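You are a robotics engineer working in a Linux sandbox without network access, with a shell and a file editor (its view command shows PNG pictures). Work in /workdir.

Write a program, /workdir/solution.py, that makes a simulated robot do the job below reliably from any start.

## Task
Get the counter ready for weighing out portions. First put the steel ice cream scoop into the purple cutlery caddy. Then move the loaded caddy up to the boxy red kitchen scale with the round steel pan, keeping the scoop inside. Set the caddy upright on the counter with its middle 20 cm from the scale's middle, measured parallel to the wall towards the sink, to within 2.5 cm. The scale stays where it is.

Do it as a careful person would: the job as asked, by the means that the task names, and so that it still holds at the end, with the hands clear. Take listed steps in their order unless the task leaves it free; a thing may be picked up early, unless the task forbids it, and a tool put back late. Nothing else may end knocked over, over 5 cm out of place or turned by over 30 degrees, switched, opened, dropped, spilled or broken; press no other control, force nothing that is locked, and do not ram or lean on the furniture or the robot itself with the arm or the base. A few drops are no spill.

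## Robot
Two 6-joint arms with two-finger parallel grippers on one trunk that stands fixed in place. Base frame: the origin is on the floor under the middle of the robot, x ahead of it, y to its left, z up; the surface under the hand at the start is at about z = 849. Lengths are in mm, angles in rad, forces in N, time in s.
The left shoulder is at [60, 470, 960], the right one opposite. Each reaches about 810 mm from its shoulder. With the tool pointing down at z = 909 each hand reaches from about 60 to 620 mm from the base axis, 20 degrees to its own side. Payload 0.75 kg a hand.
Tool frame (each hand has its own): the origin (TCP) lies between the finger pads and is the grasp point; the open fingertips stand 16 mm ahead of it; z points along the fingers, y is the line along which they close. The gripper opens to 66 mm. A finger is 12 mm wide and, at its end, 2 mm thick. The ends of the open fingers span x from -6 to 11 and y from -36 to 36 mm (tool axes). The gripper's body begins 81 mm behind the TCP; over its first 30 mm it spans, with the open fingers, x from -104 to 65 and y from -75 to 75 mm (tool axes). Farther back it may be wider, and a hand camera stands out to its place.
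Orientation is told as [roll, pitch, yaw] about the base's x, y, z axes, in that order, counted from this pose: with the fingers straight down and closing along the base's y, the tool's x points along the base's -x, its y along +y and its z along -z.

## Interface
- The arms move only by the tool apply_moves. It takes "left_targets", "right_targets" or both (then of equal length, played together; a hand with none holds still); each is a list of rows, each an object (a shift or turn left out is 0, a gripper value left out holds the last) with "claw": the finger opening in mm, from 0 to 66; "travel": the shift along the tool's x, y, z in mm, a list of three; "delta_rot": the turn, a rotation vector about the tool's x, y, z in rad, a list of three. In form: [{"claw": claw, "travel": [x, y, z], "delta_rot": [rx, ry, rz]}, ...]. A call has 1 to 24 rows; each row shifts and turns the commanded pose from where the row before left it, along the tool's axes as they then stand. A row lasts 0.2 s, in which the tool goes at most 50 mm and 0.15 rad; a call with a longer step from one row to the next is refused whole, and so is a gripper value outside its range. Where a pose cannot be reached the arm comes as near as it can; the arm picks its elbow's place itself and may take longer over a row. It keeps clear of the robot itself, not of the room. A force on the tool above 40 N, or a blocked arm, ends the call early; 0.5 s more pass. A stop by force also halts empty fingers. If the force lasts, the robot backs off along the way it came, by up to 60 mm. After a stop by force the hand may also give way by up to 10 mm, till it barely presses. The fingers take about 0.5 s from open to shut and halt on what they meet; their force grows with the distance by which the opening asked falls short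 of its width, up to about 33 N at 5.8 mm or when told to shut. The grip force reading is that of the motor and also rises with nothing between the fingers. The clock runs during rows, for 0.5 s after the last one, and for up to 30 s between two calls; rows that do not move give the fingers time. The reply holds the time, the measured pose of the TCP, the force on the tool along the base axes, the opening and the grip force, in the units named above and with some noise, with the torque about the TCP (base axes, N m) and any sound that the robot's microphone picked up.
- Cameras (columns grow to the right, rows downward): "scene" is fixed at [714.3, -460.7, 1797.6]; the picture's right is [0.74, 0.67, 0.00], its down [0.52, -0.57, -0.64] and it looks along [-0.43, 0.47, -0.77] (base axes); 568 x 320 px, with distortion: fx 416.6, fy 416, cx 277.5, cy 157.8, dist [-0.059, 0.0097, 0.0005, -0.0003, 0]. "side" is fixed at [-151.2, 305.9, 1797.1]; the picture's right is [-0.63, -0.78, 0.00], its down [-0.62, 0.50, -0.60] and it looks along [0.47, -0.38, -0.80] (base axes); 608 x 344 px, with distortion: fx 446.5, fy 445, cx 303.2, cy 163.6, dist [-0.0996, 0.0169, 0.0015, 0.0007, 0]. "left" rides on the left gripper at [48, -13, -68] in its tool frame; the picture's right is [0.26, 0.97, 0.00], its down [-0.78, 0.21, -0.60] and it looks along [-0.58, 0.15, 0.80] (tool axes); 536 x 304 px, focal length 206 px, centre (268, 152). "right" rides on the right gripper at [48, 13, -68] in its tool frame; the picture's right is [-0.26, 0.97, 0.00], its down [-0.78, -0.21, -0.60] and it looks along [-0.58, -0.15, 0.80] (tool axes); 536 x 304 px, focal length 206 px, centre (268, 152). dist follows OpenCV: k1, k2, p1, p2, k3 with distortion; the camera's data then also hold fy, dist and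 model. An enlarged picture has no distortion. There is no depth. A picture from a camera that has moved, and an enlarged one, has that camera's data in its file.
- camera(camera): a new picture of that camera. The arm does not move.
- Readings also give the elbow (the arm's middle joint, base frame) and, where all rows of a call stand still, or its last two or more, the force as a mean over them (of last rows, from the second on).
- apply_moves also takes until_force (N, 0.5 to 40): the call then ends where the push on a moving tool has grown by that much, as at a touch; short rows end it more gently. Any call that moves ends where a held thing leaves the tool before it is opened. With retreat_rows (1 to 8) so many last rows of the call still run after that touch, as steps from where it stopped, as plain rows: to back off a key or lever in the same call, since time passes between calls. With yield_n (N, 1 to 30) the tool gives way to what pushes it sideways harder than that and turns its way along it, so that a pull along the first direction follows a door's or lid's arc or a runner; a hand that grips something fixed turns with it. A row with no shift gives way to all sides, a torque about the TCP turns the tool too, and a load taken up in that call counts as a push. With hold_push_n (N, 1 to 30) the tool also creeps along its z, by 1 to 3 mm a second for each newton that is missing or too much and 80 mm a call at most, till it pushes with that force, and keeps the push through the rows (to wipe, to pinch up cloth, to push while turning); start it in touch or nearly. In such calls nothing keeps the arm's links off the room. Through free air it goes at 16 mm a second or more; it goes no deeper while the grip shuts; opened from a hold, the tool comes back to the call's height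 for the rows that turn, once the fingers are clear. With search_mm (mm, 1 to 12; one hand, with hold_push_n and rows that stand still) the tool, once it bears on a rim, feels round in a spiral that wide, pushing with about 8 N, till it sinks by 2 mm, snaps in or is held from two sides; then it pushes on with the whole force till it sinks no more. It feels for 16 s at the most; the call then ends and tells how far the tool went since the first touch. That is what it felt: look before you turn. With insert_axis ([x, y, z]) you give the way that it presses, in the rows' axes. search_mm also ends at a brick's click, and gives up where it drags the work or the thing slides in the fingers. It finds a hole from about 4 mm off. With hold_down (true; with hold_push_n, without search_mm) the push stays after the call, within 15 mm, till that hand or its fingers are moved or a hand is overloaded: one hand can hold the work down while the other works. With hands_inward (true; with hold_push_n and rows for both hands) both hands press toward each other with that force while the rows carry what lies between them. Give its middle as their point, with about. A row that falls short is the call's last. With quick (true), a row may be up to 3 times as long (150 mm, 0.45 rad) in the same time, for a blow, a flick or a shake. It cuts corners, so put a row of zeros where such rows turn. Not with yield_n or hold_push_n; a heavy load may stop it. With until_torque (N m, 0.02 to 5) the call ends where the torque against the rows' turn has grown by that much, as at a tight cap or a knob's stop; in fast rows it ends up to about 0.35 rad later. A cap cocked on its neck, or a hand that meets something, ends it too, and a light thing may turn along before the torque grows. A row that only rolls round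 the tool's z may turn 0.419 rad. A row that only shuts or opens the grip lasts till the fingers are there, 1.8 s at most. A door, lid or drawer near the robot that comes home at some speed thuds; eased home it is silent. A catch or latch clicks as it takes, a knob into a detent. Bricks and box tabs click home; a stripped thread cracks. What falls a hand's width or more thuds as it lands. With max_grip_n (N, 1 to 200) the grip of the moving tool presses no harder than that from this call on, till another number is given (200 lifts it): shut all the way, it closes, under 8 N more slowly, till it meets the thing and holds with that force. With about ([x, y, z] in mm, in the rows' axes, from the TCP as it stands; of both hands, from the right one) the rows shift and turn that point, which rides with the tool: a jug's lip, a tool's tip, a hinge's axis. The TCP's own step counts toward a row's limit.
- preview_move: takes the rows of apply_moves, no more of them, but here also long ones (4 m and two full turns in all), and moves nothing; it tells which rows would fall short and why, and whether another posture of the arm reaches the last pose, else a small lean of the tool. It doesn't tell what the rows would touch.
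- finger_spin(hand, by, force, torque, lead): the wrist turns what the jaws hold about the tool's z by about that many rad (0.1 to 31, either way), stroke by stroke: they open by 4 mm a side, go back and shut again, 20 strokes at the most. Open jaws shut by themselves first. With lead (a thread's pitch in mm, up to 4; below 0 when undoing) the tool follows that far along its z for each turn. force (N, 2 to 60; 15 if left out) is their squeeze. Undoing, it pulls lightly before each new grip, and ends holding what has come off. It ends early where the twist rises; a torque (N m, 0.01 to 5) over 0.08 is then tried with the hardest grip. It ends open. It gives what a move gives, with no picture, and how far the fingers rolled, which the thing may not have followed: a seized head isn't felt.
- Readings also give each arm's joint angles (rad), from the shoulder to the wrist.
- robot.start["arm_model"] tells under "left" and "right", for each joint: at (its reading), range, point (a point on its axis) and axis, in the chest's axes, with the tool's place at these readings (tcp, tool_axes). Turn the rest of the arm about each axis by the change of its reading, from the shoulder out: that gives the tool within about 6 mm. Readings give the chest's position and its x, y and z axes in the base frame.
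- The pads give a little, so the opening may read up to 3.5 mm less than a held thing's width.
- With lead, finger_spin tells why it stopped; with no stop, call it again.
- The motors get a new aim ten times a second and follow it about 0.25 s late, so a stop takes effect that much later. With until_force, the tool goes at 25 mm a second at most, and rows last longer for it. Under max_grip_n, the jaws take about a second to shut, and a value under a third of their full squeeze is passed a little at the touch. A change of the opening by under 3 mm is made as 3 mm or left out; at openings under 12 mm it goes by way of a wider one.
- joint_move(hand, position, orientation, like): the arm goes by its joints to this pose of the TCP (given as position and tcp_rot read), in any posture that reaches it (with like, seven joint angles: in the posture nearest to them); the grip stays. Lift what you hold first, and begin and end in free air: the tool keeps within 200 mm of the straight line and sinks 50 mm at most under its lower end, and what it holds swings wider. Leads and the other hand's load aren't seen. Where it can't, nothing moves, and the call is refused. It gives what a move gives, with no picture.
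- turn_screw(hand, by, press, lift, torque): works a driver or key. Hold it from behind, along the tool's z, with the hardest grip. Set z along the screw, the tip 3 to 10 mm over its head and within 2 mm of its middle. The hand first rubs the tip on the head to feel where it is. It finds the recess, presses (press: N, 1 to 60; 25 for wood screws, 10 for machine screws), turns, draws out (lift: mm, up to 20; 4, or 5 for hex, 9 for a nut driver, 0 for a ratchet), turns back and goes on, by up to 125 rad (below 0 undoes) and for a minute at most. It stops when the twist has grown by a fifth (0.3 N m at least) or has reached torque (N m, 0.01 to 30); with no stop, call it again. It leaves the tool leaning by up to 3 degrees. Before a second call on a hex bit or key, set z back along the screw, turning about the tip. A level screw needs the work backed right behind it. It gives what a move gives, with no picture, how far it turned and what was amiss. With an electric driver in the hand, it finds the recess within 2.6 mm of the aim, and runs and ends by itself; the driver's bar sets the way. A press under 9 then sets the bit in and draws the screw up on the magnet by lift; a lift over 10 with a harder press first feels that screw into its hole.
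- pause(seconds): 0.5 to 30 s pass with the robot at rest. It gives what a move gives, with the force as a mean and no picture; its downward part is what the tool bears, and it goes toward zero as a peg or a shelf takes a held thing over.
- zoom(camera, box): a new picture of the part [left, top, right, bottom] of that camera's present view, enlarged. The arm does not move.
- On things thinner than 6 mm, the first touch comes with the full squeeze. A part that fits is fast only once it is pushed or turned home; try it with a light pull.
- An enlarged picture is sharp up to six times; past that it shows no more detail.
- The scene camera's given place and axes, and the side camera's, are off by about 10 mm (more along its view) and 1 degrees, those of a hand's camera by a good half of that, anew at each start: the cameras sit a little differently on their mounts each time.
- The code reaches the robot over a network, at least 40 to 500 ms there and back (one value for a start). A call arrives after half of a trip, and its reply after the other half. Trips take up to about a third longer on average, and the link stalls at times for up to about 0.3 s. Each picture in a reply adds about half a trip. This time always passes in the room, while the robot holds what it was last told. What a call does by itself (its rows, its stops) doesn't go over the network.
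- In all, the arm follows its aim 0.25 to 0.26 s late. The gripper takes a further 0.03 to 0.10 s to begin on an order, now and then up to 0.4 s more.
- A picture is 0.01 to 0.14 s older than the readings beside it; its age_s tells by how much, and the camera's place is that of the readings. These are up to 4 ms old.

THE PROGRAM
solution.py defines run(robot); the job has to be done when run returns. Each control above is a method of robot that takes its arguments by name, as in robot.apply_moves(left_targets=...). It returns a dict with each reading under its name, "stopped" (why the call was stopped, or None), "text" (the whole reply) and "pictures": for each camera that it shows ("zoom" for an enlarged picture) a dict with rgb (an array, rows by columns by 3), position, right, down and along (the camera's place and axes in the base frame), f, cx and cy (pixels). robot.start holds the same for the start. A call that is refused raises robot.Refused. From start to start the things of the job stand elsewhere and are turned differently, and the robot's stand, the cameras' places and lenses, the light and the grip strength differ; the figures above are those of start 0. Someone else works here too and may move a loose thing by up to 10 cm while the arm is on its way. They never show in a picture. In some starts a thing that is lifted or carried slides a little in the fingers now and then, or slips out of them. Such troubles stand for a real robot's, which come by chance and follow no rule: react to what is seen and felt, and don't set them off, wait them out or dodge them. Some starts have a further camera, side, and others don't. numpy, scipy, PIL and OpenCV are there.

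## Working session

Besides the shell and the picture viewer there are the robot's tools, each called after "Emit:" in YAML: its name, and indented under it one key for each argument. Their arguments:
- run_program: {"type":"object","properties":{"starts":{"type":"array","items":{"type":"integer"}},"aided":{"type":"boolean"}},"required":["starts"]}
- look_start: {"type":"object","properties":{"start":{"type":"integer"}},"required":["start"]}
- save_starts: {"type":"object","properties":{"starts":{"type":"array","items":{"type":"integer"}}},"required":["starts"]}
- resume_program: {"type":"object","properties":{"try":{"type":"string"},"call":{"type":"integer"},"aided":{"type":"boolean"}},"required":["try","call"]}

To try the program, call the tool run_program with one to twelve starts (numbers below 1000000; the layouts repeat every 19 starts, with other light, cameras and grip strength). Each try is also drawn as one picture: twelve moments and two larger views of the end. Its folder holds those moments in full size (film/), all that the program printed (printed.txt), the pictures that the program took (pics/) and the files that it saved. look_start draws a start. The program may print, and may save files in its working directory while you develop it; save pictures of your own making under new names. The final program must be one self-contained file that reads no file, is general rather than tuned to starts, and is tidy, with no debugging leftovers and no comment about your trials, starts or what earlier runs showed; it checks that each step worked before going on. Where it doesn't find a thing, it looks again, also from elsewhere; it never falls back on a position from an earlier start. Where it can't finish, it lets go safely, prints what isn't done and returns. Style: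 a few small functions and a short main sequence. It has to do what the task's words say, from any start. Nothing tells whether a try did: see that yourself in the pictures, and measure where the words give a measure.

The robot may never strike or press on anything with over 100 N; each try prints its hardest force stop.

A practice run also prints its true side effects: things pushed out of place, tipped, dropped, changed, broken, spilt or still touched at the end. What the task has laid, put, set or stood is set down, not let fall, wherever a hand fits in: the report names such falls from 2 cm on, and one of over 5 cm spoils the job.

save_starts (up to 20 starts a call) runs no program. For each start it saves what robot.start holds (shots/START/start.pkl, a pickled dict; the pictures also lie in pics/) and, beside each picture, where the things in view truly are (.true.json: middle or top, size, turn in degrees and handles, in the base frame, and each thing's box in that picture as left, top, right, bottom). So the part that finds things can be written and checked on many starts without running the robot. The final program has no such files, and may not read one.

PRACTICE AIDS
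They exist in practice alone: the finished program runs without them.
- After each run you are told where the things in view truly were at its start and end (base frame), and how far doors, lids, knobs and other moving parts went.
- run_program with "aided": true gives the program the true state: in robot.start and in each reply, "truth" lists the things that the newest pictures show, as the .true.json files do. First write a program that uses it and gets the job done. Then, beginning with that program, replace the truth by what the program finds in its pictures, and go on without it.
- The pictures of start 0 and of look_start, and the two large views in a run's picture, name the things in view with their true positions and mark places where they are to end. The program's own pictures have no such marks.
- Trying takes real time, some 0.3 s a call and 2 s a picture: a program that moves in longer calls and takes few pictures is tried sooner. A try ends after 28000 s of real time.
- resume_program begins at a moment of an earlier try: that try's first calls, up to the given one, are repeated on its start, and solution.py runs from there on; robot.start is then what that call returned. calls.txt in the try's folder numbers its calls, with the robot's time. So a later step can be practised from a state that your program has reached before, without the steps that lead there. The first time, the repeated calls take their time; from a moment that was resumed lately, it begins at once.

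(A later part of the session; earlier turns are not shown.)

Emit:
run_program:
  starts: [57,58,59,60,61,62,63,64,69,72]
  aided: true

```text
start 57: the program ran to its end; ended at 333 s after 207 calls; force stops 0; side effects: none; picture: runs/024_start57/film.png
truly, at the start (base frame, mm): ice cream scoop middle [374.0, 267.0, 862.0], turned 11.0 degrees; purple cutlery caddy middle [336.0, 29.0, 915.0], turned 0.0 degrees; tiled counter top [540.0, -500.0, 850.0], turned 0.0 degrees; scale pan middle [420.0, -384.0, 1047.0], slid to -0.0 (shut -2.0, open 16.0); dial scale middle [420.0, -388.0, 934.0], turned 0.0 degrees
truly, at the end (base frame, mm): ice cream scoop middle [420.0, -193.0, 923.0], turned 159.0 degrees; purple cutlery caddy middle [417.0, -195.0, 915.0], turned -48.0 degrees; tiled counter top [540.0, -500.0, 850.0], turned 0.0 degrees; scale pan middle [420.0, -384.0, 1047.0], slid to -0.0 (shut -2.0, open 16.0); dial scale middle [420.0, -388.0, 934.0], turned 0.0 degrees; drainer cover middle [539.0, 578.0, 1071.0], turned to -0.0 degrees (shut 0.0, open 112.0); blue dish cloth middle [589.0, 568.0, 1112.0], its own corners [[459.0, 428.0, 1038.0], [745.0, 428.0, 1127.0], [745.0, 705.0, 1125.0], [460.0, 704.0, 1042.0]], 86% lying open
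truly, parts that move: scale pan slides from -2 (shut) to 16 (open) mm: -0 at the start, -0 to -0 on the way, -0 at the end; drainer cover turns from 0 (shut) to 112 (open) degrees: -0 at the start, -0 to -0 on the way, -0 at the end; scale needle turns from 0 (shut) to 350 (open) degrees: 0 at the start, 0 to 0 on the way, 0 at the end

start 58: the program ran to its end; ended at 295 s after 196 calls; force stops 0; side effects: none; picture: runs/024_start58/film.png
truly, at the start (base frame, mm): ice cream scoop middle [494.0, 235.0, 862.0], turned -148.0 degrees; purple cutlery caddy middle [525.0, -41.0, 915.0], turned 0.0 degrees; tiled counter top [540.0, -500.0, 850.0], turned 0.0 degrees; scale pan middle [467.0, -425.0, 1047.0], slid to -0.0 (shut -2.0, open 16.0); dial scale middle [467.0, -429.0, 934.0], turned 0.0 degrees
truly, at the end (base frame, mm): ice cream scoop middle [474.0, -222.0, 924.0], turned -67.0 degrees; purple cutlery caddy middle [471.0, -226.0, 915.0], turned -42.0 degrees; tiled counter top [540.0, -500.0, 850.0], turned 0.0 degrees; scale pan middle [467.0, -425.0, 1047.0], slid to -0.0 (shut -2.0, open 16.0); dial scale middle [467.0, -429.0, 934.0], turned 0.0 degrees; drainer cover middle [539.0, 578.0, 1071.0], turned to -0.0 degrees (shut 0.0, open 112.0); blue dish cloth middle [589.0, 568.0, 1112.0], its own corners [[459.0, 428.0, 1038.0], [745.0, 428.0, 1127.0], [745.0, 705.0, 1125.0], [460.0, 704.0, 1042.0]], 86% lying open
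truly, parts that move: scale pan slides from -2 (shut) to 16 (open) mm: -0 at the start, -0 to -0 on the way, -0 at the end; drainer cover turns from 0 (shut) to 112 (open) degrees: -0 at the start, -0 to -0 on the way, -0 at the end; scale needle turns from 0 (shut) to 350 (open) degrees: 0 at the start, 0 to 0 on the way, 0 at the end

start 59: the program ran to its end; ended at 384 s after 219 calls; force stops 0; side effects: none; picture: runs/024_start59/film.png
truly, at the start (base frame, mm): ice cream scoop middle [566.0, 213.0, 862.0], turned -79.0 degrees; purple cutlery caddy middle [555.0, -14.0, 915.0], turned 0.0 degrees
truly, at the end (base frame, mm): ice cream scoop middle [574.0, -376.0, 925.0], turned -72.0 degrees; purple cutlery caddy middle [572.0, -379.0, 915.0], turned -45.0 degrees; tiled counter top [590.0, -550.0, 850.0], turned 0.0 degrees; drainer cover middle [589.0, 528.0, 1071.0], turned to -0.0 degrees (shut 0.0, open 112.0); scale pan middle [572.0, -577.0, 1047.0], slid to -0.0 (shut -2.0, open 16.0); blue dish cloth middle [639.0, 518.0, 1112.0], its own corners [[509.0, 378.0, 1038.0], [795.0, 378.0, 1127.0], [795.0, 655.0, 1125.0], [510.0, 654.0, 1042.0]], 86% lying open
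truly, parts that move: scale pan slides from -2 (shut) to 16 (open) mm: -0 at the start, -0 to -0 on the way, -0 at the end; drainer cover turns from 0 (shut) to 112 (open) degrees: -0 at the start, -0 to -0 on the way, -0 at the end; hot water pot lid turns from 0 (shut) to 80 (open) degrees: -0 at the start, -0 to -0 on the way, -0 at the end; scale needle turns from 0 (shut) to 350 (open) degrees: 0 at the start, 0 to 0 on the way, 0 at the end

start 60: the program ran to its end; ended at 232 s after 160 calls; force stops 0; side effects: none; picture: runs/024_start60/film.png
truly, at the start (base frame, mm): ice cream scoop middle [307.0, 122.0, 862.0], turned 117.0 degrees; purple cutlery caddy middle [556.0, -76.0, 915.0], turned 0.0 degrees; scale pan middle [517.0, -414.0, 1047.0], slid to -0.0 (shut -2.0, open 16.0); dial scale middle [517.0, -418.0, 934.0], turned 0.0 degrees
truly, at the end (base frame, mm): ice cream scoop middle [506.0, -201.0, 932.0], turned -28.0 degrees; purple cutlery caddy middle [527.0, -214.0, 915.0], turned 1.0 degrees; tiled counter top [540.0, -600.0, 850.0], turned 0.0 degrees; scale pan middle [517.0, -414.0, 1047.0], slid to -0.0 (shut -2.0, open 16.0); drainer cover middle [539.0, 478.0, 1071.0], turned to -0.0 degrees (shut 0.0, open 112.0); blue dish cloth middle [589.0, 468.0, 1112.0], its own corners [[459.0, 328.0, 1038.0], [745.0, 328.0, 1127.0], [745.0, 605.0, 1125.0], [460.0, 604.0, 1042.0]], 86% lying open; dial scale middle [517.0, -418.0, 934.0], turned 0.0 degrees
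truly, parts that move: scale pan slides from -2 (shut) to 16 (open) mm: -0 at the start, -0 to -0 on the way, -0 at the end; drainer cover turns from 0 (shut) to 112 (open) degrees: -0 at the start, -0 to -0 on the way, -0 at the end; scale needle turns from 0 (shut) to 350 (open) degrees: 0 at the start, 0 to 0 on the way, 0 at the end

start 61: the program ran to its end; ended at 298 s after 202 calls; force stops 0; side effects: none; picture: runs/024_start61/film.png
truly, at the start (base frame, mm): ice cream scoop middle [619.0, 123.0, 862.0], turned 145.0 degrees; purple cutlery caddy middle [598.0, -142.0, 915.0], turned 0.0 degrees; tiled counter top [640.0, -600.0, 850.0], turned 0.0 degrees; drainer cover middle [639.0, 478.0, 1071.0], turned to -0.0 degrees (shut 0.0, open 112.0); scale pan middle [542.0, -442.0, 1047.0], slid to -0.0 (shut -2.0, open 16.0); blue dish cloth middle [689.0, 468.0, 1112.0], its own corners [[559.0, 328.0, 1038.0], [845.0, 328.0, 1127.0], [845.0, 605.0, 1125.0], [560.0, 604.0, 1042.0]], 86% lying open; dial scale middle [542.0, -446.0, 934.0], turned 0.0 degrees
truly, at the end (base frame, mm): ice cream scoop middle [556.0, -220.0, 926.0], turned -59.0 degrees; purple cutlery caddy middle [549.0, -230.0, 915.0], turned -41.0 degrees; tiled counter top [640.0, -600.0, 850.0], turned 0.0 degrees; scale pan middle [542.0, -442.0, 1047.0], slid to -0.0 (shut -2.0, open 16.0); dial scale middle [542.0, -446.0, 934.0], turned 0.0 degrees; drainer cover middle [639.0, 478.0, 1071.0], turned to -0.0 degrees (shut 0.0, open 112.0)
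truly, parts that move: drainer cover turns from 0 (shut) to 112 (open) degrees: -0 at the start, -0 to -0 on the way, -0 at the end; scale pan slides from -2 (shut) to 16 (open) mm: -0 at the start, -0 to -0 on the way, -0 at the end; scale needle turns from 0 (shut) to 350 (open) degrees: 0 at the start, 0 to 0 on the way, 0 at the end

start 62: the program ran to its end; ended at 820 s after 495 calls; force stops 0; side effects: none; picture: runs/024_start62/film.png
truly, at the start (base frame, mm): ice cream scoop middle [481.0, 103.0, 862.0], turned 134.0 degrees; purple cutlery caddy middle [533.0, -169.0, 915.0], turned 0.0 degrees; tiled counter top [640.0, -550.0, 850.0], turned 0.0 degrees; drainer cover middle [639.0, 528.0, 1071.0], turned to -0.0 degrees (shut 0.0, open 112.0); scale pan middle [645.0, -337.0, 1047.0], slid to -0.0 (shut -2.0, open 16.0); blue dish cloth middle [689.0, 518.0, 1112.0], its own corners [[559.0, 378.0, 1038.0], [845.0, 378.0, 1127.0], [845.0, 655.0, 1125.0], [560.0, 654.0, 1042.0]], 86% lying open; dial scale middle [645.0, -341.0, 934.0], turned 0.0 degrees
truly, at the end (base frame, mm): ice cream scoop middle [645.0, -133.0, 923.0], turned -50.0 degrees; purple cutlery caddy middle [644.0, -136.0, 915.0], turned -22.0 degrees; tiled counter top [640.0, -550.0, 850.0], turned 0.0 degrees; scale pan middle [645.0, -337.0, 1047.0], slid to -0.0 (shut -2.0, open 16.0); drainer cover middle [639.0, 528.0, 1071.0], turned to -0.0 degrees (shut 0.0, open 112.0)
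truly, parts that move: drainer cover turns from 0 (shut) to 112 (open) degrees: -0 at the start, -0 to -0 on the way, -0 at the end; scale pan slides from -2 (shut) to 16 (open) mm: -0 at the start, -0 to -0 on the way, -0 at the end

start 63: the program ran to its end; ended at 282 s after 185 calls; force stops 0; side effects: none; picture: runs/024_start63/film.png
truly, at the start (base frame, mm): ice cream scoop middle [413.0, 169.0, 862.0], turned 83.0 degrees; purple cutlery caddy middle [552.0, 62.0, 915.0], turned 0.0 degrees; tiled counter top [590.0, -550.0, 850.0], turned 0.0 degrees; scale pan middle [471.0, -333.0, 1047.0], slid to -0.0 (shut -2.0, open 16.0); dial scale middle [471.0, -337.0, 934.0], turned 0.0 degrees
truly, at the end (base frame, mm): ice cream scoop middle [474.0, -128.0, 923.0], turned 164.0 degrees; purple cutlery caddy middle [471.0, -131.0, 915.0], turned -42.0 degrees; tiled counter top [590.0, -550.0, 850.0], turned 0.0 degrees; scale pan middle [471.0, -333.0, 1047.0], slid to -0.0 (shut -2.0, open 16.0); dial scale middle [471.0, -337.0, 934.0], turned 0.0 degrees; drainer cover middle [589.0, 528.0, 1071.0], turned to -0.0 degrees (shut 0.0, open 112.0); blue dish cloth middle [639.0, 518.0, 1112.0], its own corners [[509.0, 378.0, 1038.0], [795.0, 378.0, 1127.0], [795.0, 655.0, 1125.0], [510.0, 654.0, 1042.0]], 86% lying open
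truly, parts that move: scale pan slides from -2 (shut) to 16 (open) mm: -0 at the start, -0 to -0 on the way, -0 at the end; drainer cover turns from 0 (shut) to 112 (open) degrees: -0 at the start, -0 to -0 on the way, -0 at the end; scale needle turns from 0 (shut) to 350 (open) degrees: 0 at the start, 0 to 0 on the way, 0 at the end

start 64: the program ran to its end; ended at 277 s after 153 calls; force stops 0; side effects: none; picture: runs/024_start64/film.png
truly, at the start (base frame, mm): ice cream scoop middle [481.0, 211.0, 862.0], turned 112.0 degrees; purple cutlery caddy middle [428.0, -43.0, 915.0], turned 0.0 degrees; tiled counter top [590.0, -550.0, 850.0], turned 0.0 degrees; scale pan middle [621.0, -339.0, 1047.0], slid to -0.0 (shut -2.0, open 16.0)
truly, at the end (base frame, mm): ice cream scoop middle [622.0, -129.0, 925.0], turned -45.0 degrees; purple cutlery caddy middle [621.0, -135.0, 915.0], turned -19.0 degrees; tiled counter top [590.0, -550.0, 850.0], turned 0.0 degrees; drainer cover middle [589.0, 528.0, 1071.0], turned to -0.0 degrees (shut 0.0, open 112.0); scale pan middle [621.0, -339.0, 1047.0], slid to -0.0 (shut -2.0, open 16.0); blue dish cloth middle [639.0, 518.0, 1112.0], its own corners [[509.0, 378.0, 1038.0], [795.0, 378.0, 1127.0], [795.0, 655.0, 1125.0], [510.0, 654.0, 1042.0]], 86% lying open
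truly, parts that move: scale pan slides from -2 (shut) to 16 (open) mm: -0 at the start, -0 to -0 on the way, -0 at the end; drainer cover turns from 0 (shut) to 112 (open) degrees: -0 at the start, -0 to -0 on the way, -0 at the end

start 69: the program ran to its end; ended at 212 s after 124 calls; force stops 0; side effects: none; picture: runs/024_start69/film.png
truly, at the start (base frame, mm): ice cream scoop middle [552.0, 139.0, 862.0], turned -43.0 degrees; purple cutlery caddy middle [432.0, -76.0, 915.0], turned 0.0 degrees; tiled counter top [640.0, -550.0, 850.0], turned 0.0 degrees; drainer cover middle [639.0, 528.0, 1071.0], turned to -0.0 degrees (shut 0.0, open 112.0); blue dish cloth middle [689.0, 518.0, 1112.0], its own corners [[559.0, 378.0, 1038.0], [845.0, 378.0, 1127.0], [845.0, 655.0, 1125.0], [560.0, 654.0, 1042.0]], 86% lying open; scale pan middle [533.0, -511.0, 1047.0], slid to -0.0 (shut -2.0, open 16.0)
truly, at the end (base frame, mm): ice cream scoop middle [529.0, -310.0, 925.0], turned -19.0 degrees; purple cutlery caddy middle [530.0, -317.0, 915.0], turned 3.0 degrees; tiled counter top [640.0, -550.0, 850.0], turned 0.0 degrees; scale pan middle [533.0, -511.0, 1047.0], slid to -0.0 (shut -2.0, open 16.0); dial scale middle [533.0, -515.0, 934.0], turned 0.0 degrees; drainer cover middle [639.0, 528.0, 1071.0], turned to -0.0 degrees (shut 0.0, open 112.0)
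truly, parts that move: drainer cover turns from 0 (shut) to 112 (open) degrees: -0 at the start, -0 to -0 on the way, -0 at the end; scale pan slides from -2 (shut) to 16 (open) mm: -0 at the start, -0 to -0 on the way, -0 at the end; scale needle turns from 0 (shut) to 350 (open) degrees: 0 at the start, 0 to 0 on the way, 0 at the end

start 72: the program ran to its end; ended at 780 s after 469 calls; force stops 0; side effects: none; picture: runs/024_start72/film.png
truly, at the start (base frame, mm): ice cream scoop middle [596.0, 120.0, 862.0], turned 125.0 degrees; purple cutlery caddy middle [464.0, -151.0, 915.0], turned 0.0 degrees; tiled counter top [590.0, -550.0, 850.0], turned 0.0 degrees; drainer cover middle [589.0, 528.0, 1071.0], turned to -0.0 degrees (shut 0.0, open 112.0); blue dish cloth middle [639.0, 518.0, 1112.0], its own corners [[509.0, 378.0, 1038.0], [795.0, 378.0, 1127.0], [795.0, 655.0, 1125.0], [510.0, 654.0, 1042.0]], 86% lying open; scale pan middle [455.0, -543.0, 1047.0], slid to -0.0 (shut -2.0, open 16.0); dial scale middle [455.0, -547.0, 934.0], turned 0.0 degrees
truly, at the end (base frame, mm): ice cream scoop middle [454.0, -330.0, 926.0], turned -163.0 degrees; purple cutlery caddy middle [452.0, -346.0, 915.0], turned 2.0 degrees; tiled counter top [590.0, -550.0, 850.0], turned 0.0 degrees; scale pan middle [455.0, -543.0, 1047.0], slid to -0.0 (shut -2.0, open 16.0); dial scale middle [455.0, -547.0, 934.0], turned 0.0 degrees; drainer cover middle [589.0, 528.0, 1071.0], turned to -0.0 degrees (shut 0.0, open 112.0); blue dish cloth middle [639.0, 518.0, 1112.0], its own corners [[509.0, 378.0, 1038.0], [795.0, 378.0, 1127.0], [795.0, 655.0, 1125.0], [510.0, 654.0, 1042.0]], 86% lying open
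truly, parts that move: drainer cover turns from 0 (shut) to 112 (open) degrees: -0 at the start, -0 to -0 on the way, -0 at the end; scale pan slides from -2 (shut) to 16 (open) mm: -0 at the start, -0 to -0 on the way, -0 at the end; scale needle turns from 0 (shut) to 350 (open) degrees: 0 at the start, 0 to 0 on the way, 0 at the end
```

```bash
cd /workdir && for s in 62 72; do cat runs/024_start$s/log.txt | cut -c1-170; echo ======; done
```

```text
11 survey edge 362.0 ('cloth',('e',[8,10,-1])) ('caddy',('e',[-16,-5,0])) ('scale',('e',[-18,0,1]))
16 look scale right scale (('e',[-13,4,0]),'sh0.66 c19')
19 look caddy right caddy (('e',[-9,5,0]),'sh0.98 c10')
22 over scoop left scoop 0.68 ('e',[4,3,-2])
25 look scoop left scoop 0.73 ('e',[4,1,-2])
plan left [-45,0,6] [-0.5,0,-0.87] x [1,0,0] [[492,0.5],[135.7,0.9]]
29 pick_scoop left scoop 0.12 ('e',[28,93,10])
29 PRINT Trying again: the scoop no longer lies where it was seen
34 look caddy right caddy (('e',[-12,5,0]),'sh0.99 c10')
39 look scoop left scoop 0.68 ('e',[4,6,-1])
plan left [-45,0,4] [-0.5,0,-0.87] x [-1,0,0] [[492,0.5],[136.3,0.9]]
43 pick_scoop left scoop 0.67 ('e',[0,-4,-1])
45 pick_scoop l claw 56 w56.0 [448,4,906] lag-8 S[435,42,862] y113 t0 C[533,-169,915] y0 t0
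49 pick_scoop touch -3
50 pick_scoop l claw 0 w26.1 [449,2,862] lag-3 S[433,42,862] y111 t2 C[533,-169,915] y0 t0
59 lay_scoop touch 2
60 lay_scoop l claw 50 w50.1 [470,98,867] lag-6 S[491,134,862] y60 t0 C[533,-169,915] y0 t0
69 look caddy right caddy (('e',[-12,4,0]),'sh0.98 c8')
74 look scoop left scoop 0.73 ('e',[1,0,0])
plan right [-62,0,6] [0.64,0,-0.77] x [-1,0,-1] None
79 look scoop right scoop 0.63 ('e',[21,36,0])
plan left [-62,0,9] [0.34,-0.16,-0.93] x [-1,0,0] None
85 pick_scoop left scoop 0.66 ('e',[1,4,0])
87 pick_scoop l claw 56 w56.0 [478,116,915] lag-8 S[491,134,862] y60 t0 C[533,-169,915] y0 t0
92 pick_scoop touch -0
93 pick_scoop l claw 0 w25.4 [480,118,871] lag-5 S[491,134,862] y60 t1 C[533,-169,915] y0 t0
101 aim_scoop left held 0.49 swing 6 ('bowl-caddy',[-24,17])
101 aim_scoop left caddy (('e',[1,-18,-2]),'sh0.61 c8')
101 PRINT Trying again: the scoop can't be put into the caddy with this grip
111 lay_scoop touch -1
112 lay_scoop l claw 50 w50.3 [482,119,870] lag-4 S[493,136,862] y60 t0 C[533,-169,915] y0 t0
121 look caddy right caddy (('e',[-10,4,0]),'sh0.98 c9')
121 look caddy right caddy (('e',[-10,4,0]),'sh0.98 c9')
121 look caddy right handle 0.28 [595,-195,1007]
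124 scoop_is_in_caddy right caddy (('e',[-4,-3,1]),'sh0.98 c8')
124 scoop_is_in_caddy right handle 0.08 [479,-132,1013]
127 scoop_is_in_caddy right caddy (('e',[-14,5,1]),'sh0.98 c11')
127 scoop_is_in_caddy right handle 0.26 [592,-189,1016]
130 scoop_is_in_caddy right caddy (('e',[-11,6,0]),'sh0.98 c8')
130 scoop_is_in_caddy right handle 0.29 [591,-131,1001]
130 in caddy False  
135 look scoop left scoop 0.72 ('e',[11,0,0])
plan right [-62,0,6] [0.64,0,-0.77] x [-1,0,-1] None
140 look scoop right scoop 0.62 ('e',[23,38,0])
plan left [-62,0,9] [0.34,-0.16,-0.93] x [-1,0,0] None
146 pick_scoop left scoop 0.66 ('e',[4,8,0])
148 pick_scoop l claw 56 w56.0 [482,120,913] lag-7 S[493,136,862] y60 t0 C[533,-169,915] y0 t0
153 pick_scoop touch -1
154 pick_scoop l claw 0 w23.8 [483,123,868] lag-5 S[492,136,862] y59 t1 C[533,-169,915] y0 t0
162 aim_scoop left held 0.43 swing 5 ('bowl-caddy',[-26,23])
162 aim_scoop left caddy (('e',[2,-18,-1]),'sh0.58 c9')
162 PRINT Trying again: the scoop can't be put into the caddy with this grip
174 lay_scoop touch -2
175 lay_scoop l claw 50 w49.7 [487,118,871] lag-7 S[495,132,862] y59 t0 C[533,-169,915] y0 t0
184 look caddy right caddy (('e',[-11,4,0]),'sh0.98 c9')
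184 look caddy right caddy (('e',[-11,4,0]),'sh0.98 c9')
184 look caddy right handle 0.31 [582,-185,990]
187 scoop_is_in_caddy right caddy (('e',[-4,-4,1]),'sh0.98 c9')
187 scoop_is_in_caddy right handle 0.09 [485,-127,1001]
190 scoop_is_in_caddy right caddy (('e',[-14,3,0]),'sh0.98 c10')
190 scoop_is_in_caddy right handle 0.28 [589,-182,1021]
193 scoop_is_in_caddy right caddy (('e',[-11,5,0]),'sh0.99 c8')
193 scoop_is_in_caddy right handle 0.28 [591,-131,1001]
193 in caddy False  
198 look scoop left scoop 0.62 ('e',[5,4,-3])
plan right [-62,0,6] [0.64,0,-0.77] x [-1,0,-1] None
203 look scoop right scoop 0.64 ('e',[23,34,-3])
plan left [-62,0,9] [0.34,-0.16,-0.93] x [-1,0,0] None
209 pick_scoop left scoop 0.64 ('e',[2,8,0])
211 pick_scoop l claw 56 w55.8 [480,115,914] lag-8 S[495,132,862] y59 t0 C[533,-169,915] y0 t0
216 pick_scoop touch 0
217 pick_scoop l claw 0 w25.7 [483,115,870] lag-4 S[495,132,862] y58 t2 C[533,-169,915] y0 t0
226 aim_scoop left held 0.57 swing 6 ('bowl-caddy',[-24,12])
226 aim_scoop left caddy (('e',[-4,-7,-2]),'sh0.54 c5')
226 PRINT Trying again: the scoop can't be put into the caddy with this grip
236 lay_scoop touch -1
237 lay_scoop l claw 50 w49.3 [484,115,872] lag-3 S[495,133,862] y58 t1 C[533,-169,915] y0 t0
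246 look caddy right caddy (('e',[-10,5,0]),'sh0.98 c10')
246 look caddy right caddy (('e',[-10,5,0]),'sh0.98 c10')
246 look caddy right handle 0.31 [589,-190,1011]
249 scoop_is_in_caddy right caddy (('e',[-3,-4,1]),'sh0.98 c8')
249 scoop_is_in_caddy right handle 0.08 [493,-132,1018]
252 scoop_is_in_caddy right caddy (('e',[-12,6,0]),'sh0.99 c7')
252 scoop_is_in_caddy right handle 0.26 [590,-129,1007]
255 scoop_is_in_caddy right caddy (('e',[-14,4,1]),'sh0.98 c10')
255 scoop_is_in_caddy right handle 0.27 [588,-188,994]
255 in caddy False  
260 look scoop left scoop 0.75 ('e',[3,-1,-2])
plan right [-62,0,6] [0.64,0,-0.77] x [-1,0,-1] None
265 look scoop right scoop 0.63 ('e',[19,33,-2])
plan left [-62,0,9] [0.34,-0.16,-0.93] x [-1,0,0] None
271 pick_scoop left scoop 0.64 ('e',[0,7,1])
273 pick_scoop l claw 56 w55.5 [479,112,915] lag-7 S[495,133,862] y58 t1 C[533,-169,915] y0 t0
278 pick_scoop touch 0
279 pick_scoop l claw 0 w26.3 [482,114,870] lag-5 S[495,133,862] y59 t1 C[533,-169,915] y0 t0
287 aim_scoop left held 0.47 swing 6 ('bowl-caddy',[-19,12])
287 aim_scoop left caddy (('e',[-16,-3,-4]),'sh0.73 c8')
294 aim_scoop left held 0.53 swing 6 ('bowl-caddy',[-29,18])
294 aim_scoop left caddy (('e',[-3,-12,-3]),'sh0.64 c8')
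294 PRINT Trying again: the scoop can't be put into the caddy with this grip
304 lay_scoop touch -0
305 lay_scoop l claw 50 w50.1 [482,114,871] lag-5 S[494,132,862] y59 t0 C[533,-169,915] y0 t0
314 look caddy right caddy (('e',[-10,4,0]),'sh0.98 c9')
314 look caddy right caddy (('e',[-10,4,0]),'sh0.98 c9')
314 look caddy right handle 0.32 [589,-191,1011]
317 scoop_is_in_caddy right caddy (('e',[-4,-4,0]),'sh0.98 c8')
317 scoop_is_in_caddy right handle 0.09 [485,-127,1001]
320 scoop_is_in_caddy right caddy (('e',[-15,5,1]),'sh0.98 c11')
320 scoop_is_in_caddy right handle 0.26 [591,-189,1016]
323 scoop_is_in_caddy right caddy (('e',[-12,6,0]),'sh0.98 c7')
323 scoop_is_in_caddy right handle 0.29 [591,-131,1001]
323 in caddy False  
328 look scoop left scoop 0.74 ('e',[4,0,-3])
plan right [-62,0,6] [0.64,0,-0.77] x [-1,0,-1] None
333 look scoop right scoop 0.62 ('e',[22,40,-3])
plan left [-62,0,9] [0.34,-0.16,-0.93] x [-1,0,0] None
339 pick_scoop left scoop 0.63 ('e',[2,8,0])
341 pick_scoop l claw 56 w56.0 [486,118,914] lag-6 S[494,132,862] y59 t0 C[533,-169,915] y0 t0
346 pick_scoop touch 1
347 pick_scoop l claw 0 w25.0 [483,120,871] lag-5 S[493,133,862] y58 t2 C[533,-169,915] y0 t0
355 aim_scoop left held 0.56 swing 6 ('bowl-caddy',[-22,15])
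355 aim_scoop left caddy (('e',[-4,-7,-1]),'sh0.53 c6')
355 PRINT Trying again: the scoop can't be put into the caddy with this grip
365 lay_scoop touch -1
366 lay_scoop l claw 50 w49.8 [486,119,871] lag-3 S[495,133,862] y58 t1 C[533,-169,915] y0 t0
375 look caddy right caddy (('e',[-8,5,0]),'sh0.98 c9')
375 look caddy right caddy (('e',[-8,5,0]),'sh0.98 c9')
375 look caddy right handle 0.34 [580,-186,1022]
378 scoop_is_in_caddy right caddy (('e',[-3,-4,1]),'sh0.98 c8')
378 scoop_is_in_caddy right handle 0.09 [487,-139,1021]
381 scoop_is_in_caddy right caddy (('e',[-13,1,1]),'sh0.98 c7')
381 scoop_is_in_caddy right handle 0.10 [587,-204,1012]
384 scoop_is_in_caddy right caddy (('e',[-11,3,0]),'sh0.98 c10')
384 scoop_is_in_caddy right handle 0.28 [592,-191,1022]
384 in caddy False  
389 look scoop left scoop 0.73 ('e',[7,1,-2])
plan right [-62,0,6] [0.64,0,-0.77] x [-1,0,-1] None
394 look scoop right scoop 0.58 ('e',[23,33,-2])
plan left [-62,0,9] [0.34,-0.16,-0.93] x [-1,0,0] None
400 pick_scoop left scoop 0.61 ('e',[8,16,-2])
402 pick_scoop l claw 56 w56.0 [477,117,907] lag-14 S[495,133,862] y58 t1 C[533,-169,915] y0 t0
409 pick_scoop touch 0
410 pick_scoop l claw 0 w25.7 [480,118,871] lag-2 S[493,135,862] y57 t0 C[533,-169,915] y0 t0
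418 aim_scoop left held 0.47 swing 5 ('bowl-caddy',[-21,13])
418 aim_scoop left caddy (('e',[-13,-1,-2]),'sh0.70 c8')
425 insert_scoop touch -3
426 insert_scoop l claw 45 w44.6 [504,-136,1000] lag-13 S[513,-146,945] y-27 t101 C[530,-170,915] y2 t0
438 look caddy right caddy (('e',[-9,4,-1]),'sh0.98 c11')
438 look caddy right caddy (('e',[-9,4,-1]),'sh0.98 c11')
438 look caddy right handle 1.05 [481,-131,1014]
441 scoop_is_in_caddy right caddy (('e',[-3,-3,1]),'sh0.97 c11')
441 scoop_is_in_caddy right handle 0.29 [454,-126,1015]
441 in caddy True [-30,38,997] ('herr',[26,9,-19],'S[494,-147,940] y-18 t90 C[527,-167,915] y2 t0')
444 way_to_goal right pair [117,31] c13 ('true',[118,30])
447 way_to_goal right pair [115,32] c30 ('true',[118,30])
plan right [0,-44,967] [0.64,-0,-0.77] x [1,0,1]  [116,31,-20]
451 move_caddy right caddy (('e',[-7,2,0]),'sh0.96 c7')
452 move_caddy r claw 44 w43.9 [497,-207,1026] lag-5 S[494,-147,940] y-18 t90 C[527,-167,915] y2 t0
460 move_caddy r claw 0 w3.6 [521,-216,939] lag-12 S[530,-171,923] y-33 t49 C[530,-175,915] y-6 t0
472 move_caddy touch -27
473 move_caddy r claw 36 w36.1 [623,-175,940] lag-15 S[645,-133,923] y-50 t49 C[644,-136,915] y-22 t0
481 look caddy right caddy (('e',[-9,7,0]),'sh0.98 c9')
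481 look caddy right caddy (('e',[-9,7,0]),'sh0.98 c8')
481 look caddy right handle 0.34 [598,-80,995]
484 scoop_is_in_caddy right caddy (('e',[-11,4,0]),'sh0.98 c8')
484 scoop_is_in_caddy right handle 0.62 [602,-77,1006]
487 scoop_is_in_caddy right caddy (('e',[-12,0,0]),'sh0.97 c8')
487 scoop_is_in_caddy right handle 0.53 [603,-83,998]
487 in caddy True [-49,40,1006] ('herr',[-3,16,22],'S[645,-133,923] y-50 t49 C[644,-136,915] y-22 t0')
490 way_to_goal right pair [1,5] c26 ('true',[1,-1])
493 way_to_goal right pair [1,6] c20 ('true',[1,-1])
495 PRINT Done: the scoop is in the caddy,and the caddy stands by the scale.
======
46 survey edge 318.0 ('caddy',('e',[3,-1,0])) ('cloth',('e',[14,-3,0])) ('scale',('e',[-25,77,18]))
49 look scale right scale (('e',[3,-1,0]),'sh0.38 c6')
52 over scale left scale (('e',[30,1135,26]),'sh0.06 c71')
53 over scale right scale (('e',[8,-4,-1]),'sh0.19 c26')
54 over scale scene scale (('e',[11,17,-2]),'sh0.81 c19')
57 look scale right scale (('e',[-5,-1,0]),'sh0.61 c17')
60 look caddy right caddy (('e',[-1,-3,0]),'sh0.99 c10')
63 over scoop left scoop 0.62 ('e',[4,-11,1])
66 look scoop left scoop 0.67 ('e',[2,3,-3])
plan left [-20,0,6] [-0.64,0,-0.77] x [1,0,-1] [[448,0.5],[115.9,0.9]]
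70 pick_scoop left scoop 0.70 ('e',[3,-2,0])
72 pick_scoop l claw 56 w56.0 [609,109,908] lag-9 S[537,45,862] y111 t13 C[464,-151,915] y0 t0
76 pick_scoop touch -3
77 pick_scoop l claw 0 w0.0 [605,102,864] lag-5 S[537,45,862] y111 t13 C[464,-151,915] y0 t0
77 PRINT Trying again: the fingers didn't close on the scoop's handle
78 let_go l claw 0 w0.0 [605,102,864] lag-5 S[537,45,862] y111 t13 C[464,-151,915] y0 t0
87 look caddy right caddy (('e',[-2,-2,0]),'sh0.98 c6')
92 look scoop left scoop 0.29 ('e',[87,276,-113])
95 over scoop left scoop 0.44 ('e',[258,232,51])
98 look scoop left scoop 0.39 ('e',[328,158,159])
101 over scoop right scoop 0.42 ('e',[-156,-146,-45])
104 look scoop left scoop 0.41 ('e',[-2,6,-5])
107 over scoop scene scoop 0.68 ('e',[18,10,3])
110 look scoop left scoop 0.67 ('e',[-6,-8,3])
plan left [-20,0,6] [-0.64,0,-0.77] x [1,0,-1] [[448,0.5],[116.8,0.9]]
114 pick_scoop left scoop 0.69 ('e',[0,2,0])
116 pick_scoop l claw 56 w56.0 [545,24,908] lag-10 S[537,45,862] y111 t13 C[464,-151,915] y0 t0
121 pick_scoop touch -5
122 pick_scoop l claw 0 w26.4 [545,16,864] lag-5 S[531,42,862] y109 t0 C[464,-151,915] y0 t0
133 lay_scoop touch 2
134 lay_scoop l claw 50 w49.9 [439,99,870] lag-5 S[452,123,862] y59 t1 C[464,-151,915] y0 t0
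143 look caddy right caddy (('e',[-3,-3,0]),'sh0.98 c8')
148 look scoop left scoop 0.68 ('e',[-2,4,-3])
plan right [-62,0,6] [0.5,0,-0.87] x [-1,0,0] None
153 look scoop right scoop 0.56 ('e',[12,16,1])
plan right [-62,0,6] [0.64,0,-0.77] x [-1,0,-1] None
157 pick_scoop right scoop 0.46 ('e',[24,30,-2])
157 PRINT Trying again: the scoop no longer lies where it was seen
160 look caddy right caddy (('e',[-1,-3,0]),'sh0.99 c8')
165 look scoop left scoop 0.68 ('e',[-4,0,-3])
plan right [-62,0,6] [0.5,0,-0.87] x [-1,0,0] None
170 look scoop right scoop 0.57 ('e',[14,20,1])
plan right [-62,0,6] [0.64,0,-0.77] x [-1,0,-1] None
175 pick_scoop right scoop 0.45 ('e',[26,34,-2])
175 PRINT Trying again: the scoop no longer lies where it was seen
178 look caddy right caddy (('e',[0,-3,0]),'sh0.98 c7')
183 look scoop left scoop 0.69 ('e',[-6,0,1])
plan right [-62,0,6] [0.5,0,-0.87] x [-1,0,0] None
188 look scoop right scoop 0.56 ('e',[12,16,1])
plan right [-62,0,6] [0.64,0,-0.77] x [-1,0,-1] None
192 pick_scoop right scoop 0.46 ('e',[25,33,-2])
192 PRINT Trying again: the scoop no longer lies where it was seen
195 look caddy right caddy (('e',[-1,-3,0]),'sh0.98 c7')
200 look scoop left scoop 0.70 ('e',[-2,0,-3])
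plan right [-62,0,6] [0.5,0,-0.87] x [-1,0,0] None
205 look scoop right scoop 0.57 ('e',[14,14,1])
plan right [-62,0,6] [0.64,0,-0.77] x [-1,0,-1] None
209 pick_scoop right scoop 0.43 ('e',[26,34,-2])
209 PRINT Trying again: the scoop no longer lies where it was seen
212 look caddy right caddy (('e',[-1,-3,0]),'sh0.98 c8')
217 look scoop left scoop 0.70 ('e',[0,2,-3])
plan right [-62,0,6] [0.5,0,-0.87] x [-1,0,0] None
222 look scoop right scoop 0.57 ('e',[12,18,1])
plan right [-62,0,6] [0.64,0,-0.77] x [-1,0,-1] None
226 pick_scoop right scoop 0.47 ('e',[24,29,-2])
226 PRINT Trying again: the scoop no longer lies where it was seen
229 look caddy right caddy (('e',[-1,-3,0]),'sh0.98 c7')
234 look scoop left scoop 0.70 ('e',[0,2,-3])
plan right [-62,0,6] [0.5,0,-0.87] x [-1,0,0] None
239 look scoop right scoop 0.55 ('e',[16,22,1])
plan right [-62,0,6] [0.64,0,-0.77] x [-1,0,-1] None
243 pick_scoop right scoop 0.46 ('e',[23,29,-2])
243 PRINT Trying again: the scoop no longer lies where it was seen
246 look caddy right caddy (('e',[-1,-3,0]),'sh0.98 c7')
251 look scoop left scoop 0.70 ('e',[0,0,-3])
plan right [-62,0,6] [0.5,0,-0.87] x [-1,0,0] None
256 look scoop right scoop 0.58 ('e',[12,16,1])
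plan right [-62,0,6] [0.64,0,-0.77] x [-1,0,-1] None
260 pick_scoop right scoop 0.46 ('e',[25,32,-2])
260 PRINT Trying again: the scoop no longer lies where it was seen
263 look caddy right caddy (('e',[0,-3,-1]),'sh0.98 c8')
268 look scoop left scoop 0.70 ('e',[-2,2,1])
plan right [-62,0,6] [0.5,0,-0.87] x [-1,0,0] None
273 look scoop right scoop 0.57 ('e',[12,14,1])
plan right [-62,0,6] [0.64,0,-0.77] x [-1,0,-1] None
277 pick_scoop right scoop 0.45 ('e',[26,34,-2])
277 PRINT Trying again: the scoop no longer lies where it was seen
280 look caddy right caddy (('e',[-1,-3,0]),'sh0.98 c8')
285 look scoop left scoop 0.68 ('e',[-2,0,-3])
plan right [-62,0,6] [0.5,0,-0.87] x [-1,0,0] None
290 look scoop right scoop 0.58 ('e',[16,20,1])
plan right [-62,0,6] [0.64,0,-0.77] x [-1,0,-1] None
294 pick_scoop right scoop 0.46 ('e',[24,31,-2])
294 PRINT Trying again: the scoop no longer lies where it was seen
297 look caddy right caddy (('e',[-1,-3,0]),'sh0.98 c8')
302 look scoop left scoop 0.69 ('e',[0,2,-3])
plan right [-62,0,6] [0.5,0,-0.87] x [-1,0,0] None
307 look scoop right scoop 0.59 ('e',[12,16,1])
plan right [-62,0,6] [0.64,0,-0.77] x [-1,0,-1] None
311 pick_scoop right scoop 0.45 ('e',[25,33,-2])
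311 PRINT Trying again: the scoop no longer lies where it was seen
314 look caddy right caddy (('e',[-1,-3,0]),'sh0.98 c7')
319 look scoop left scoop 0.70 ('e',[-4,0,-3])
plan right [-62,0,6] [0.5,0,-0.87] x [-1,0,0] None
324 look scoop right scoop 0.54 ('e',[14,18,-3])
plan right [-62,0,6] [0.64,0,-0.77] x [-1,0,-1] None
328 pick_scoop right scoop 0.50 ('e',[-4,-14,0])
331 pick_scoop r claw 56 w56.0 [437,86,914] lag-11 S[452,123,862] y59 t1 C[464,-151,915] y0 t0
335 pick_scoop touch 1
336 pick_scoop r claw 0 w26.1 [433,91,869] lag-5 S[452,123,862] y59 t2 C[464,-151,915] y0 t0
339 STOP stopped in row 3 (right hand): the held thing left the tool; the commanded pose is now the [-0.7,1.3,-3.8] [0.6,2.1,0.4]
339 PRINT Trying again: stopped in row 3 (right hand): the held thing left the tool; the commanded pose is now the measured one
340 STOP stopped in row 1 (right hand): the held thing left the tool; the commanded pose is now the [-0.3,1.3,-3.7] [1.6,1.5,0.7]
340 PRINT Trying again: stopped in row 1 (right hand): the held thing left the tool; the commanded pose is now the measured one
341 let_go r claw 0 w0.0 [438,85,960] lag0 S[449,78,862] y66 t13 C[464,-151,915] y0 t0
348 look caddy right caddy (('e',[-1,-2,0]),'sh0.98 c8')
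348 look caddy right caddy (('e',[-1,-2,0]),'sh0.98 c8')
348 look caddy right handle 0.29 [532,-188,1007]
351 scoop_is_in_caddy right caddy (('e',[0,-1,0]),'sh0.98 c8')
351 scoop_is_in_caddy right handle 0.30 [526,-121,1011]
354 scoop_is_in_caddy right caddy (('e',[2,-1,0]),'sh0.98 c6')
354 scoop_is_in_caddy right handle 0.22 [396,-110,1021]
357 scoop_is_in_caddy right caddy (('e',[3,3,0]),'sh0.98 c7')
357 scoop_is_in_caddy right handle 0.25 [444,-97,1010]
357 in caddy False  
362 look scoop left scoop 0.75 ('e',[-11,1,-2])
plan right [-62,0,9] [0.34,-0.16,-0.93] x [-1,0,0] None
367 look scoop right scoop 0.57 ('e',[11,13,-2])
plan right [-62,0,10] [0.5,-0.15,-0.85] x [-1,0,0] None
371 pick_scoop right scoop 0.53 ('e',[2,-6,-2])
374 pick_scoop r claw 56 w56.0 [433,36,917] lag-9 S[449,78,862] y66 t13 C[464,-151,915] y0 t0
378 pick_scoop touch 3
379 pick_scoop r claw 0 w26.7 [432,34,874] lag-3 S[451,77,862] y67 t14 C[464,-151,915] y0 t0
387 aim_scoop right held 0.53 swing 1 ('bowl-caddy',[7,-4])
387 aim_scoop right caddy (('e',[-3,3,1]),'sh0.41 c7')
391 aim_scoop right held 0.49 swing 2 ('bowl-caddy',[3,5])
391 aim_scoop right caddy (('e',[-4,3,1]),'sh0.31 c4')
400 insert_scoop touch -8
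401 insert_scoop r claw 45 w44.9 [468,-124,992] lag-23 S[471,-115,926] y-163 t51 C[469,-131,915] y2 t0
410 look caddy right caddy (('e',[-2,-3,0]),'sh0.95 c7')
410 look caddy right caddy (('e',[-2,-3,0]),'sh0.95 c7')
410 look caddy right handle 0.68 [528,-98,995]
413 scoop_is_in_caddy right caddy (('e',[1,-1,0]),'sh0.95 c5')
413 scoop_is_in_caddy right handle 0.83 [527,-99,987]
413 in caddy True [62,34,995] ('herr',[4,1,6],'S[471,-115,926] y-163 t51 C[469,-131,915] y2 t0')
422 way_to_goal right pair [-19,-214] c18 ('true',[-14,-212])
425 way_to_goal right pair [-15,-214] c20 ('true',[-14,-212])
plan right [-66,0,957] [-0,-0.17,-0.98] x [0,-1,0]  [-17,-214,0]
429 move_caddy right caddy (('e',[1,3,0]),'sh0.95 c11')
430 move_caddy r claw 44 w44.1 [402,-129,1017] lag-6 S[471,-115,926] y-163 t51 C[469,-131,915] y2 t0
436 move_caddy r claw 0 w2.0 [405,-130,961] lag-22 S[473,-115,926] y-163 t51 C[471,-131,915] y2 t0
450 move_caddy touch 26
451 move_caddy r claw 36 w36.0 [385,-348,976] lag10 S[454,-330,926] y-163 t51 C[452,-346,915] y2 t0
458 look caddy right caddy (('e',[3,-2,0]),'sh0.97 c7')
458 look caddy right caddy (('e',[3,-2,0]),'sh0.97 c7')
458 look caddy right handle 1.09 [511,-314,987]
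461 scoop_is_in_caddy right caddy (('e',[5,-2,0]),'sh0.97 c9')
461 scoop_is_in_caddy right handle 0.89 [515,-312,990]
461 in caddy True [58,32,987] ('herr',[4,0,-2],'S[454,-330,926] y-163 t51 C[452,-346,915] y2 t0')
464 way_to_goal right pair [3,4] c23 ('true',[3,3])
467 way_to_goal right pair [5,6] c33 ('true',[3,3])
469 PRINT Done: the scoop is in the caddy,and the caddy stands by the scale.
======
```

```bash
cd /workdir && cat show.py && python show.py 3 24_62:74,79,101 24_72:148,153,157
```

```text
import sys,pickle,glob
from viz import *
ims=[]
for a in sys.argv[2:]:
    run,calls=a.split(':'); n,s=run.split('_'); L=pickle.load(open(f'runs/{int(n):03d}_start{s}/log.pkl','rb'))
    for c in calls.split(','):
        e=[e for e in L if e['call']==int(c)][0]
        im=cv2.resize(e['pic']['rgb'],(536,304)); cv2.putText(im,f"{run} {c} {e['tag']} {e['side']}",(5,298),0,0.5,(255,255,0),1); ims.append(im)
sheet(ims,int(sys.argv[1]),'v/a.png')
```

View /workdir/v/a.png

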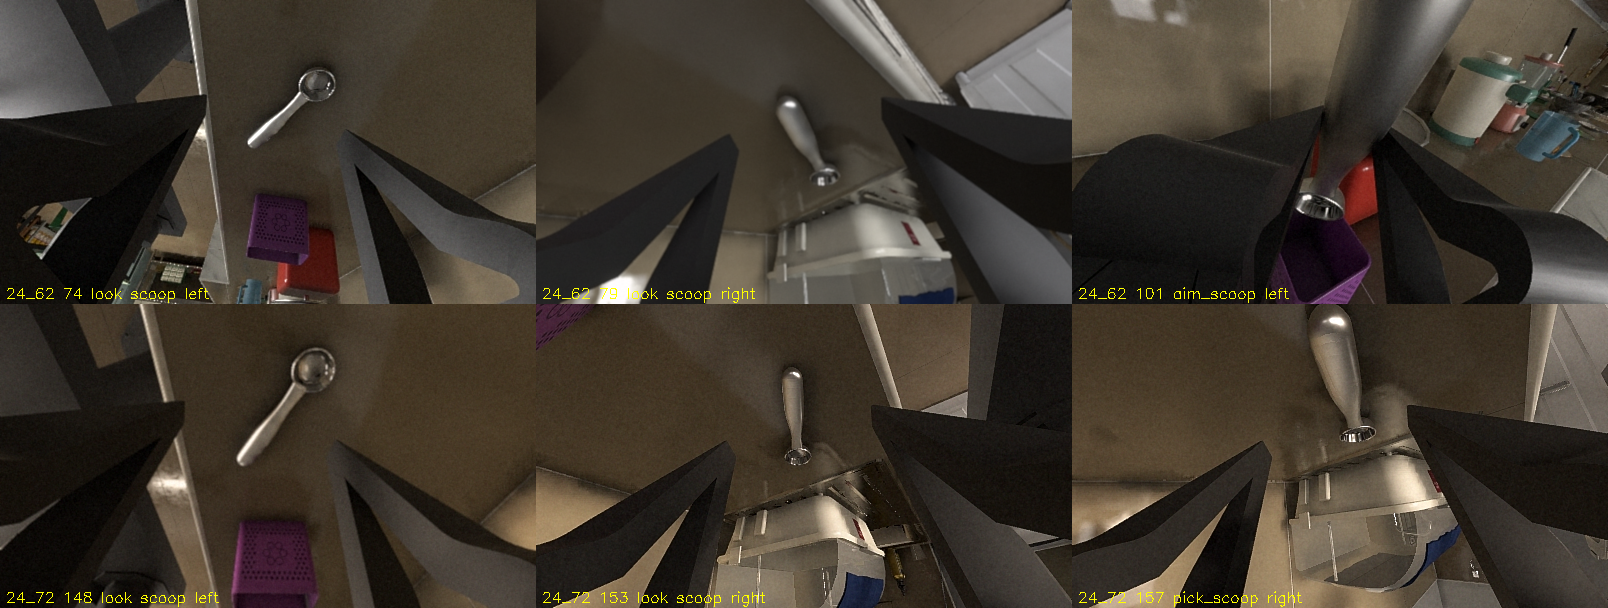

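```bash
cd /workdir && cat > t42.py <<'EOF'
import glob,re,numpy as np
rows=[]
for f in sorted(glob.glob('runs/01[2-9]*/log.txt')+glob.glob('runs/02*/log.txt')):
    L=open(f).read().split('\n')
    for i,l in enumerate(L):
        m=re.match(r"\d+ look scoop (\w+) scoop ([\d.]+) \('e',\[(.*?)\]",l)
        if m and i+3<len(L) and L[i+1].startswith('plan'):
            m2=re.match(r"\d+ look scoop (\w+) scoop ([\d.]+) \('e',\[(.*?)\]",L[i+2])
            if m2 and m2[1]!=m[1]:
                nxt=[x for x in L[i+3:i+6] if 'pick_scoop' in x and 'scoop 0' in x]
                print(f[5:17],m[1][0],m[2],m[3].ljust(12),'|',m2[1][0],m2[2],m2[3].ljust(12),'|',L[i+1][5:6],L[i+3][5:6],L[i+1].endswith('None'),L[i+3].endswith('None'),'|',nxt[0][-32:] if nxt else '')
EOF
python t42.py | grep -v 024_start72 | head -70
```

```text
012_start3/l l 0.73 -5,6,-3      | r 0.73 1,2,-3       | r r True True | right scoop 0.62 ('e',[10,-3,0])
012_start5/l l 0.80 -4,-4,1      | r 0.64 -2,12,1      | r r True True | ight scoop 0.57 ('e',[-7,-6,-2])
013_start8/l l 0.78 -9,-4,1      | r 0.60 3,16,1       | r r True True | right scoop 0.65 ('e',[-2,-7,1])
014_start13/ l 0.77 2,6,-2       | r 0.69 10,20,-2     | r l True True | left scoop 0.73 ('e',[-2,-12,1])
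014_start15/ l 0.79 5,7,0        | r 0.62 9,13,0       | r r True True | ight scoop 0.55 ('e',[10,17,-3])
016_start22/ l 0.72 -2,8,-3      | r 0.70 0,10,-3      | r r True True |  right scoop 0.68 ('e',[2,10,0])
016_start23/ l 0.78 -4,-4,0      | r 0.69 14,-4,0      | r r True True | right scoop 0.58 ('e',[18,-9,0])
016_start24/ l 0.79 -5,3,-1      | r 0.67 9,13,-1      | r r True True | ight scoop 0.53 ('e',[24,26,-1])
017_start23/ l 0.80 -3,-5,-1     | r 0.72 9,-9,-1      | r r True True | ight scoop 0.58 ('e',[18,-8,-1])
017_start27/ l 0.81 -2,8,-1      | r 0.67 2,8,-1       | r r True True | ight scoop 0.54 ('e',[14,19,-1])
017_start32/ l 0.79 -8,-10,-1    | r 0.68 4,4,-1       | r r True True | ght scoop 0.48 ('e',[-18,-20,2])
017_start32/ l 0.80 0,-8,-1      | r 0.68 8,8,-1       | r l True True | left scoop 0.57 ('e',[20,32,-1])
017_start34/ l 0.81 2,12,-1      | r 0.63 2,8,-1       | r r True True | right scoop 0.58 ('e',[9,18,-1])
017_start34/ l 0.80 1,11,0       | r 0.70 -1,3,0       | r r True True |  right scoop 0.60 ('e',[9,18,0])
018_start41/ l 0.68 -3,2,-1      | r 0.62 1,0,-1       | r r True True |  right scoop 0.60 ('e',[5,-5,2])
018_start42/ l 0.75 -9,0,0       | r 0.69 7,-10,0      | r r True True | right scoop 0.56 ('e',[2,-28,0])
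018_start43/ l 0.72 -1,-5,0      | r 0.62 5,21,0       | r r True True |  right scoop 0.57 ('e',[4,-1,0])
018_start44/ l 0.73 -6,-1,1      | r 0.51 14,17,-3     | r l True False | left scoop 0.64 ('e',[12,-15,3])
018_start46/ l 0.81 -3,-2,0      | r 0.58 11,8,0       | r l True False | op left scoop 0.70 ('e',[8,3,0])
018_start46/ l 0.75 5,5,-1       | r 0.52 37,41,-5     | r r True True |  right scoop 0.56 ('e',[10,9,4])
019_start51/ l 0.79 4,0,-1       | r 0.67 20,20,-1     | r r True True | ight scoop 0.56 ('e',[-6,-12,2])
019_start53/ l 0.74 1,6,-3       | r 0.68 11,8,1       | r r True True | right scoop 0.61 ('e',[21,22,1])
019_start53/ l 0.68 -4,5,-1      | r 0.64 20,15,-1     | r r True True | ight scoop 0.59 ('e',[21,20,-1])
024_start60/ l 0.67 8,15,-3      | r 0.64 2,-5,-3      | r r True True | ight scoop 0.61 ('e',[12,-18,0])
024_start61/ l 0.77 -1,-3,-2     | r 0.68 15,1,-2      | r r True True | ight scoop 0.54 ('e',[19,-3,-2])
024_start62/ l 0.73 1,0,0        | r 0.63 21,36,0      | r l True True | op left scoop 0.66 ('e',[1,4,0])
024_start62/ l 0.72 11,0,0       | r 0.62 23,38,0      | r l True True | op left scoop 0.66 ('e',[4,8,0])
024_start62/ l 0.62 5,4,-3       | r 0.64 23,34,-3     | r l True True | op left scoop 0.64 ('e',[2,8,0])
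024_start62/ l 0.75 3,-1,-2      | r 0.63 19,33,-2     | r l True True | op left scoop 0.64 ('e',[0,7,1])
024_start62/ l 0.74 4,0,-3       | r 0.62 22,40,-3     | r l True True | op left scoop 0.63 ('e',[2,8,0])
024_start62/ l 0.73 7,1,-2       | r 0.58 23,33,-2     | r l True True |  left scoop 0.61 ('e',[8,16,-2])
```

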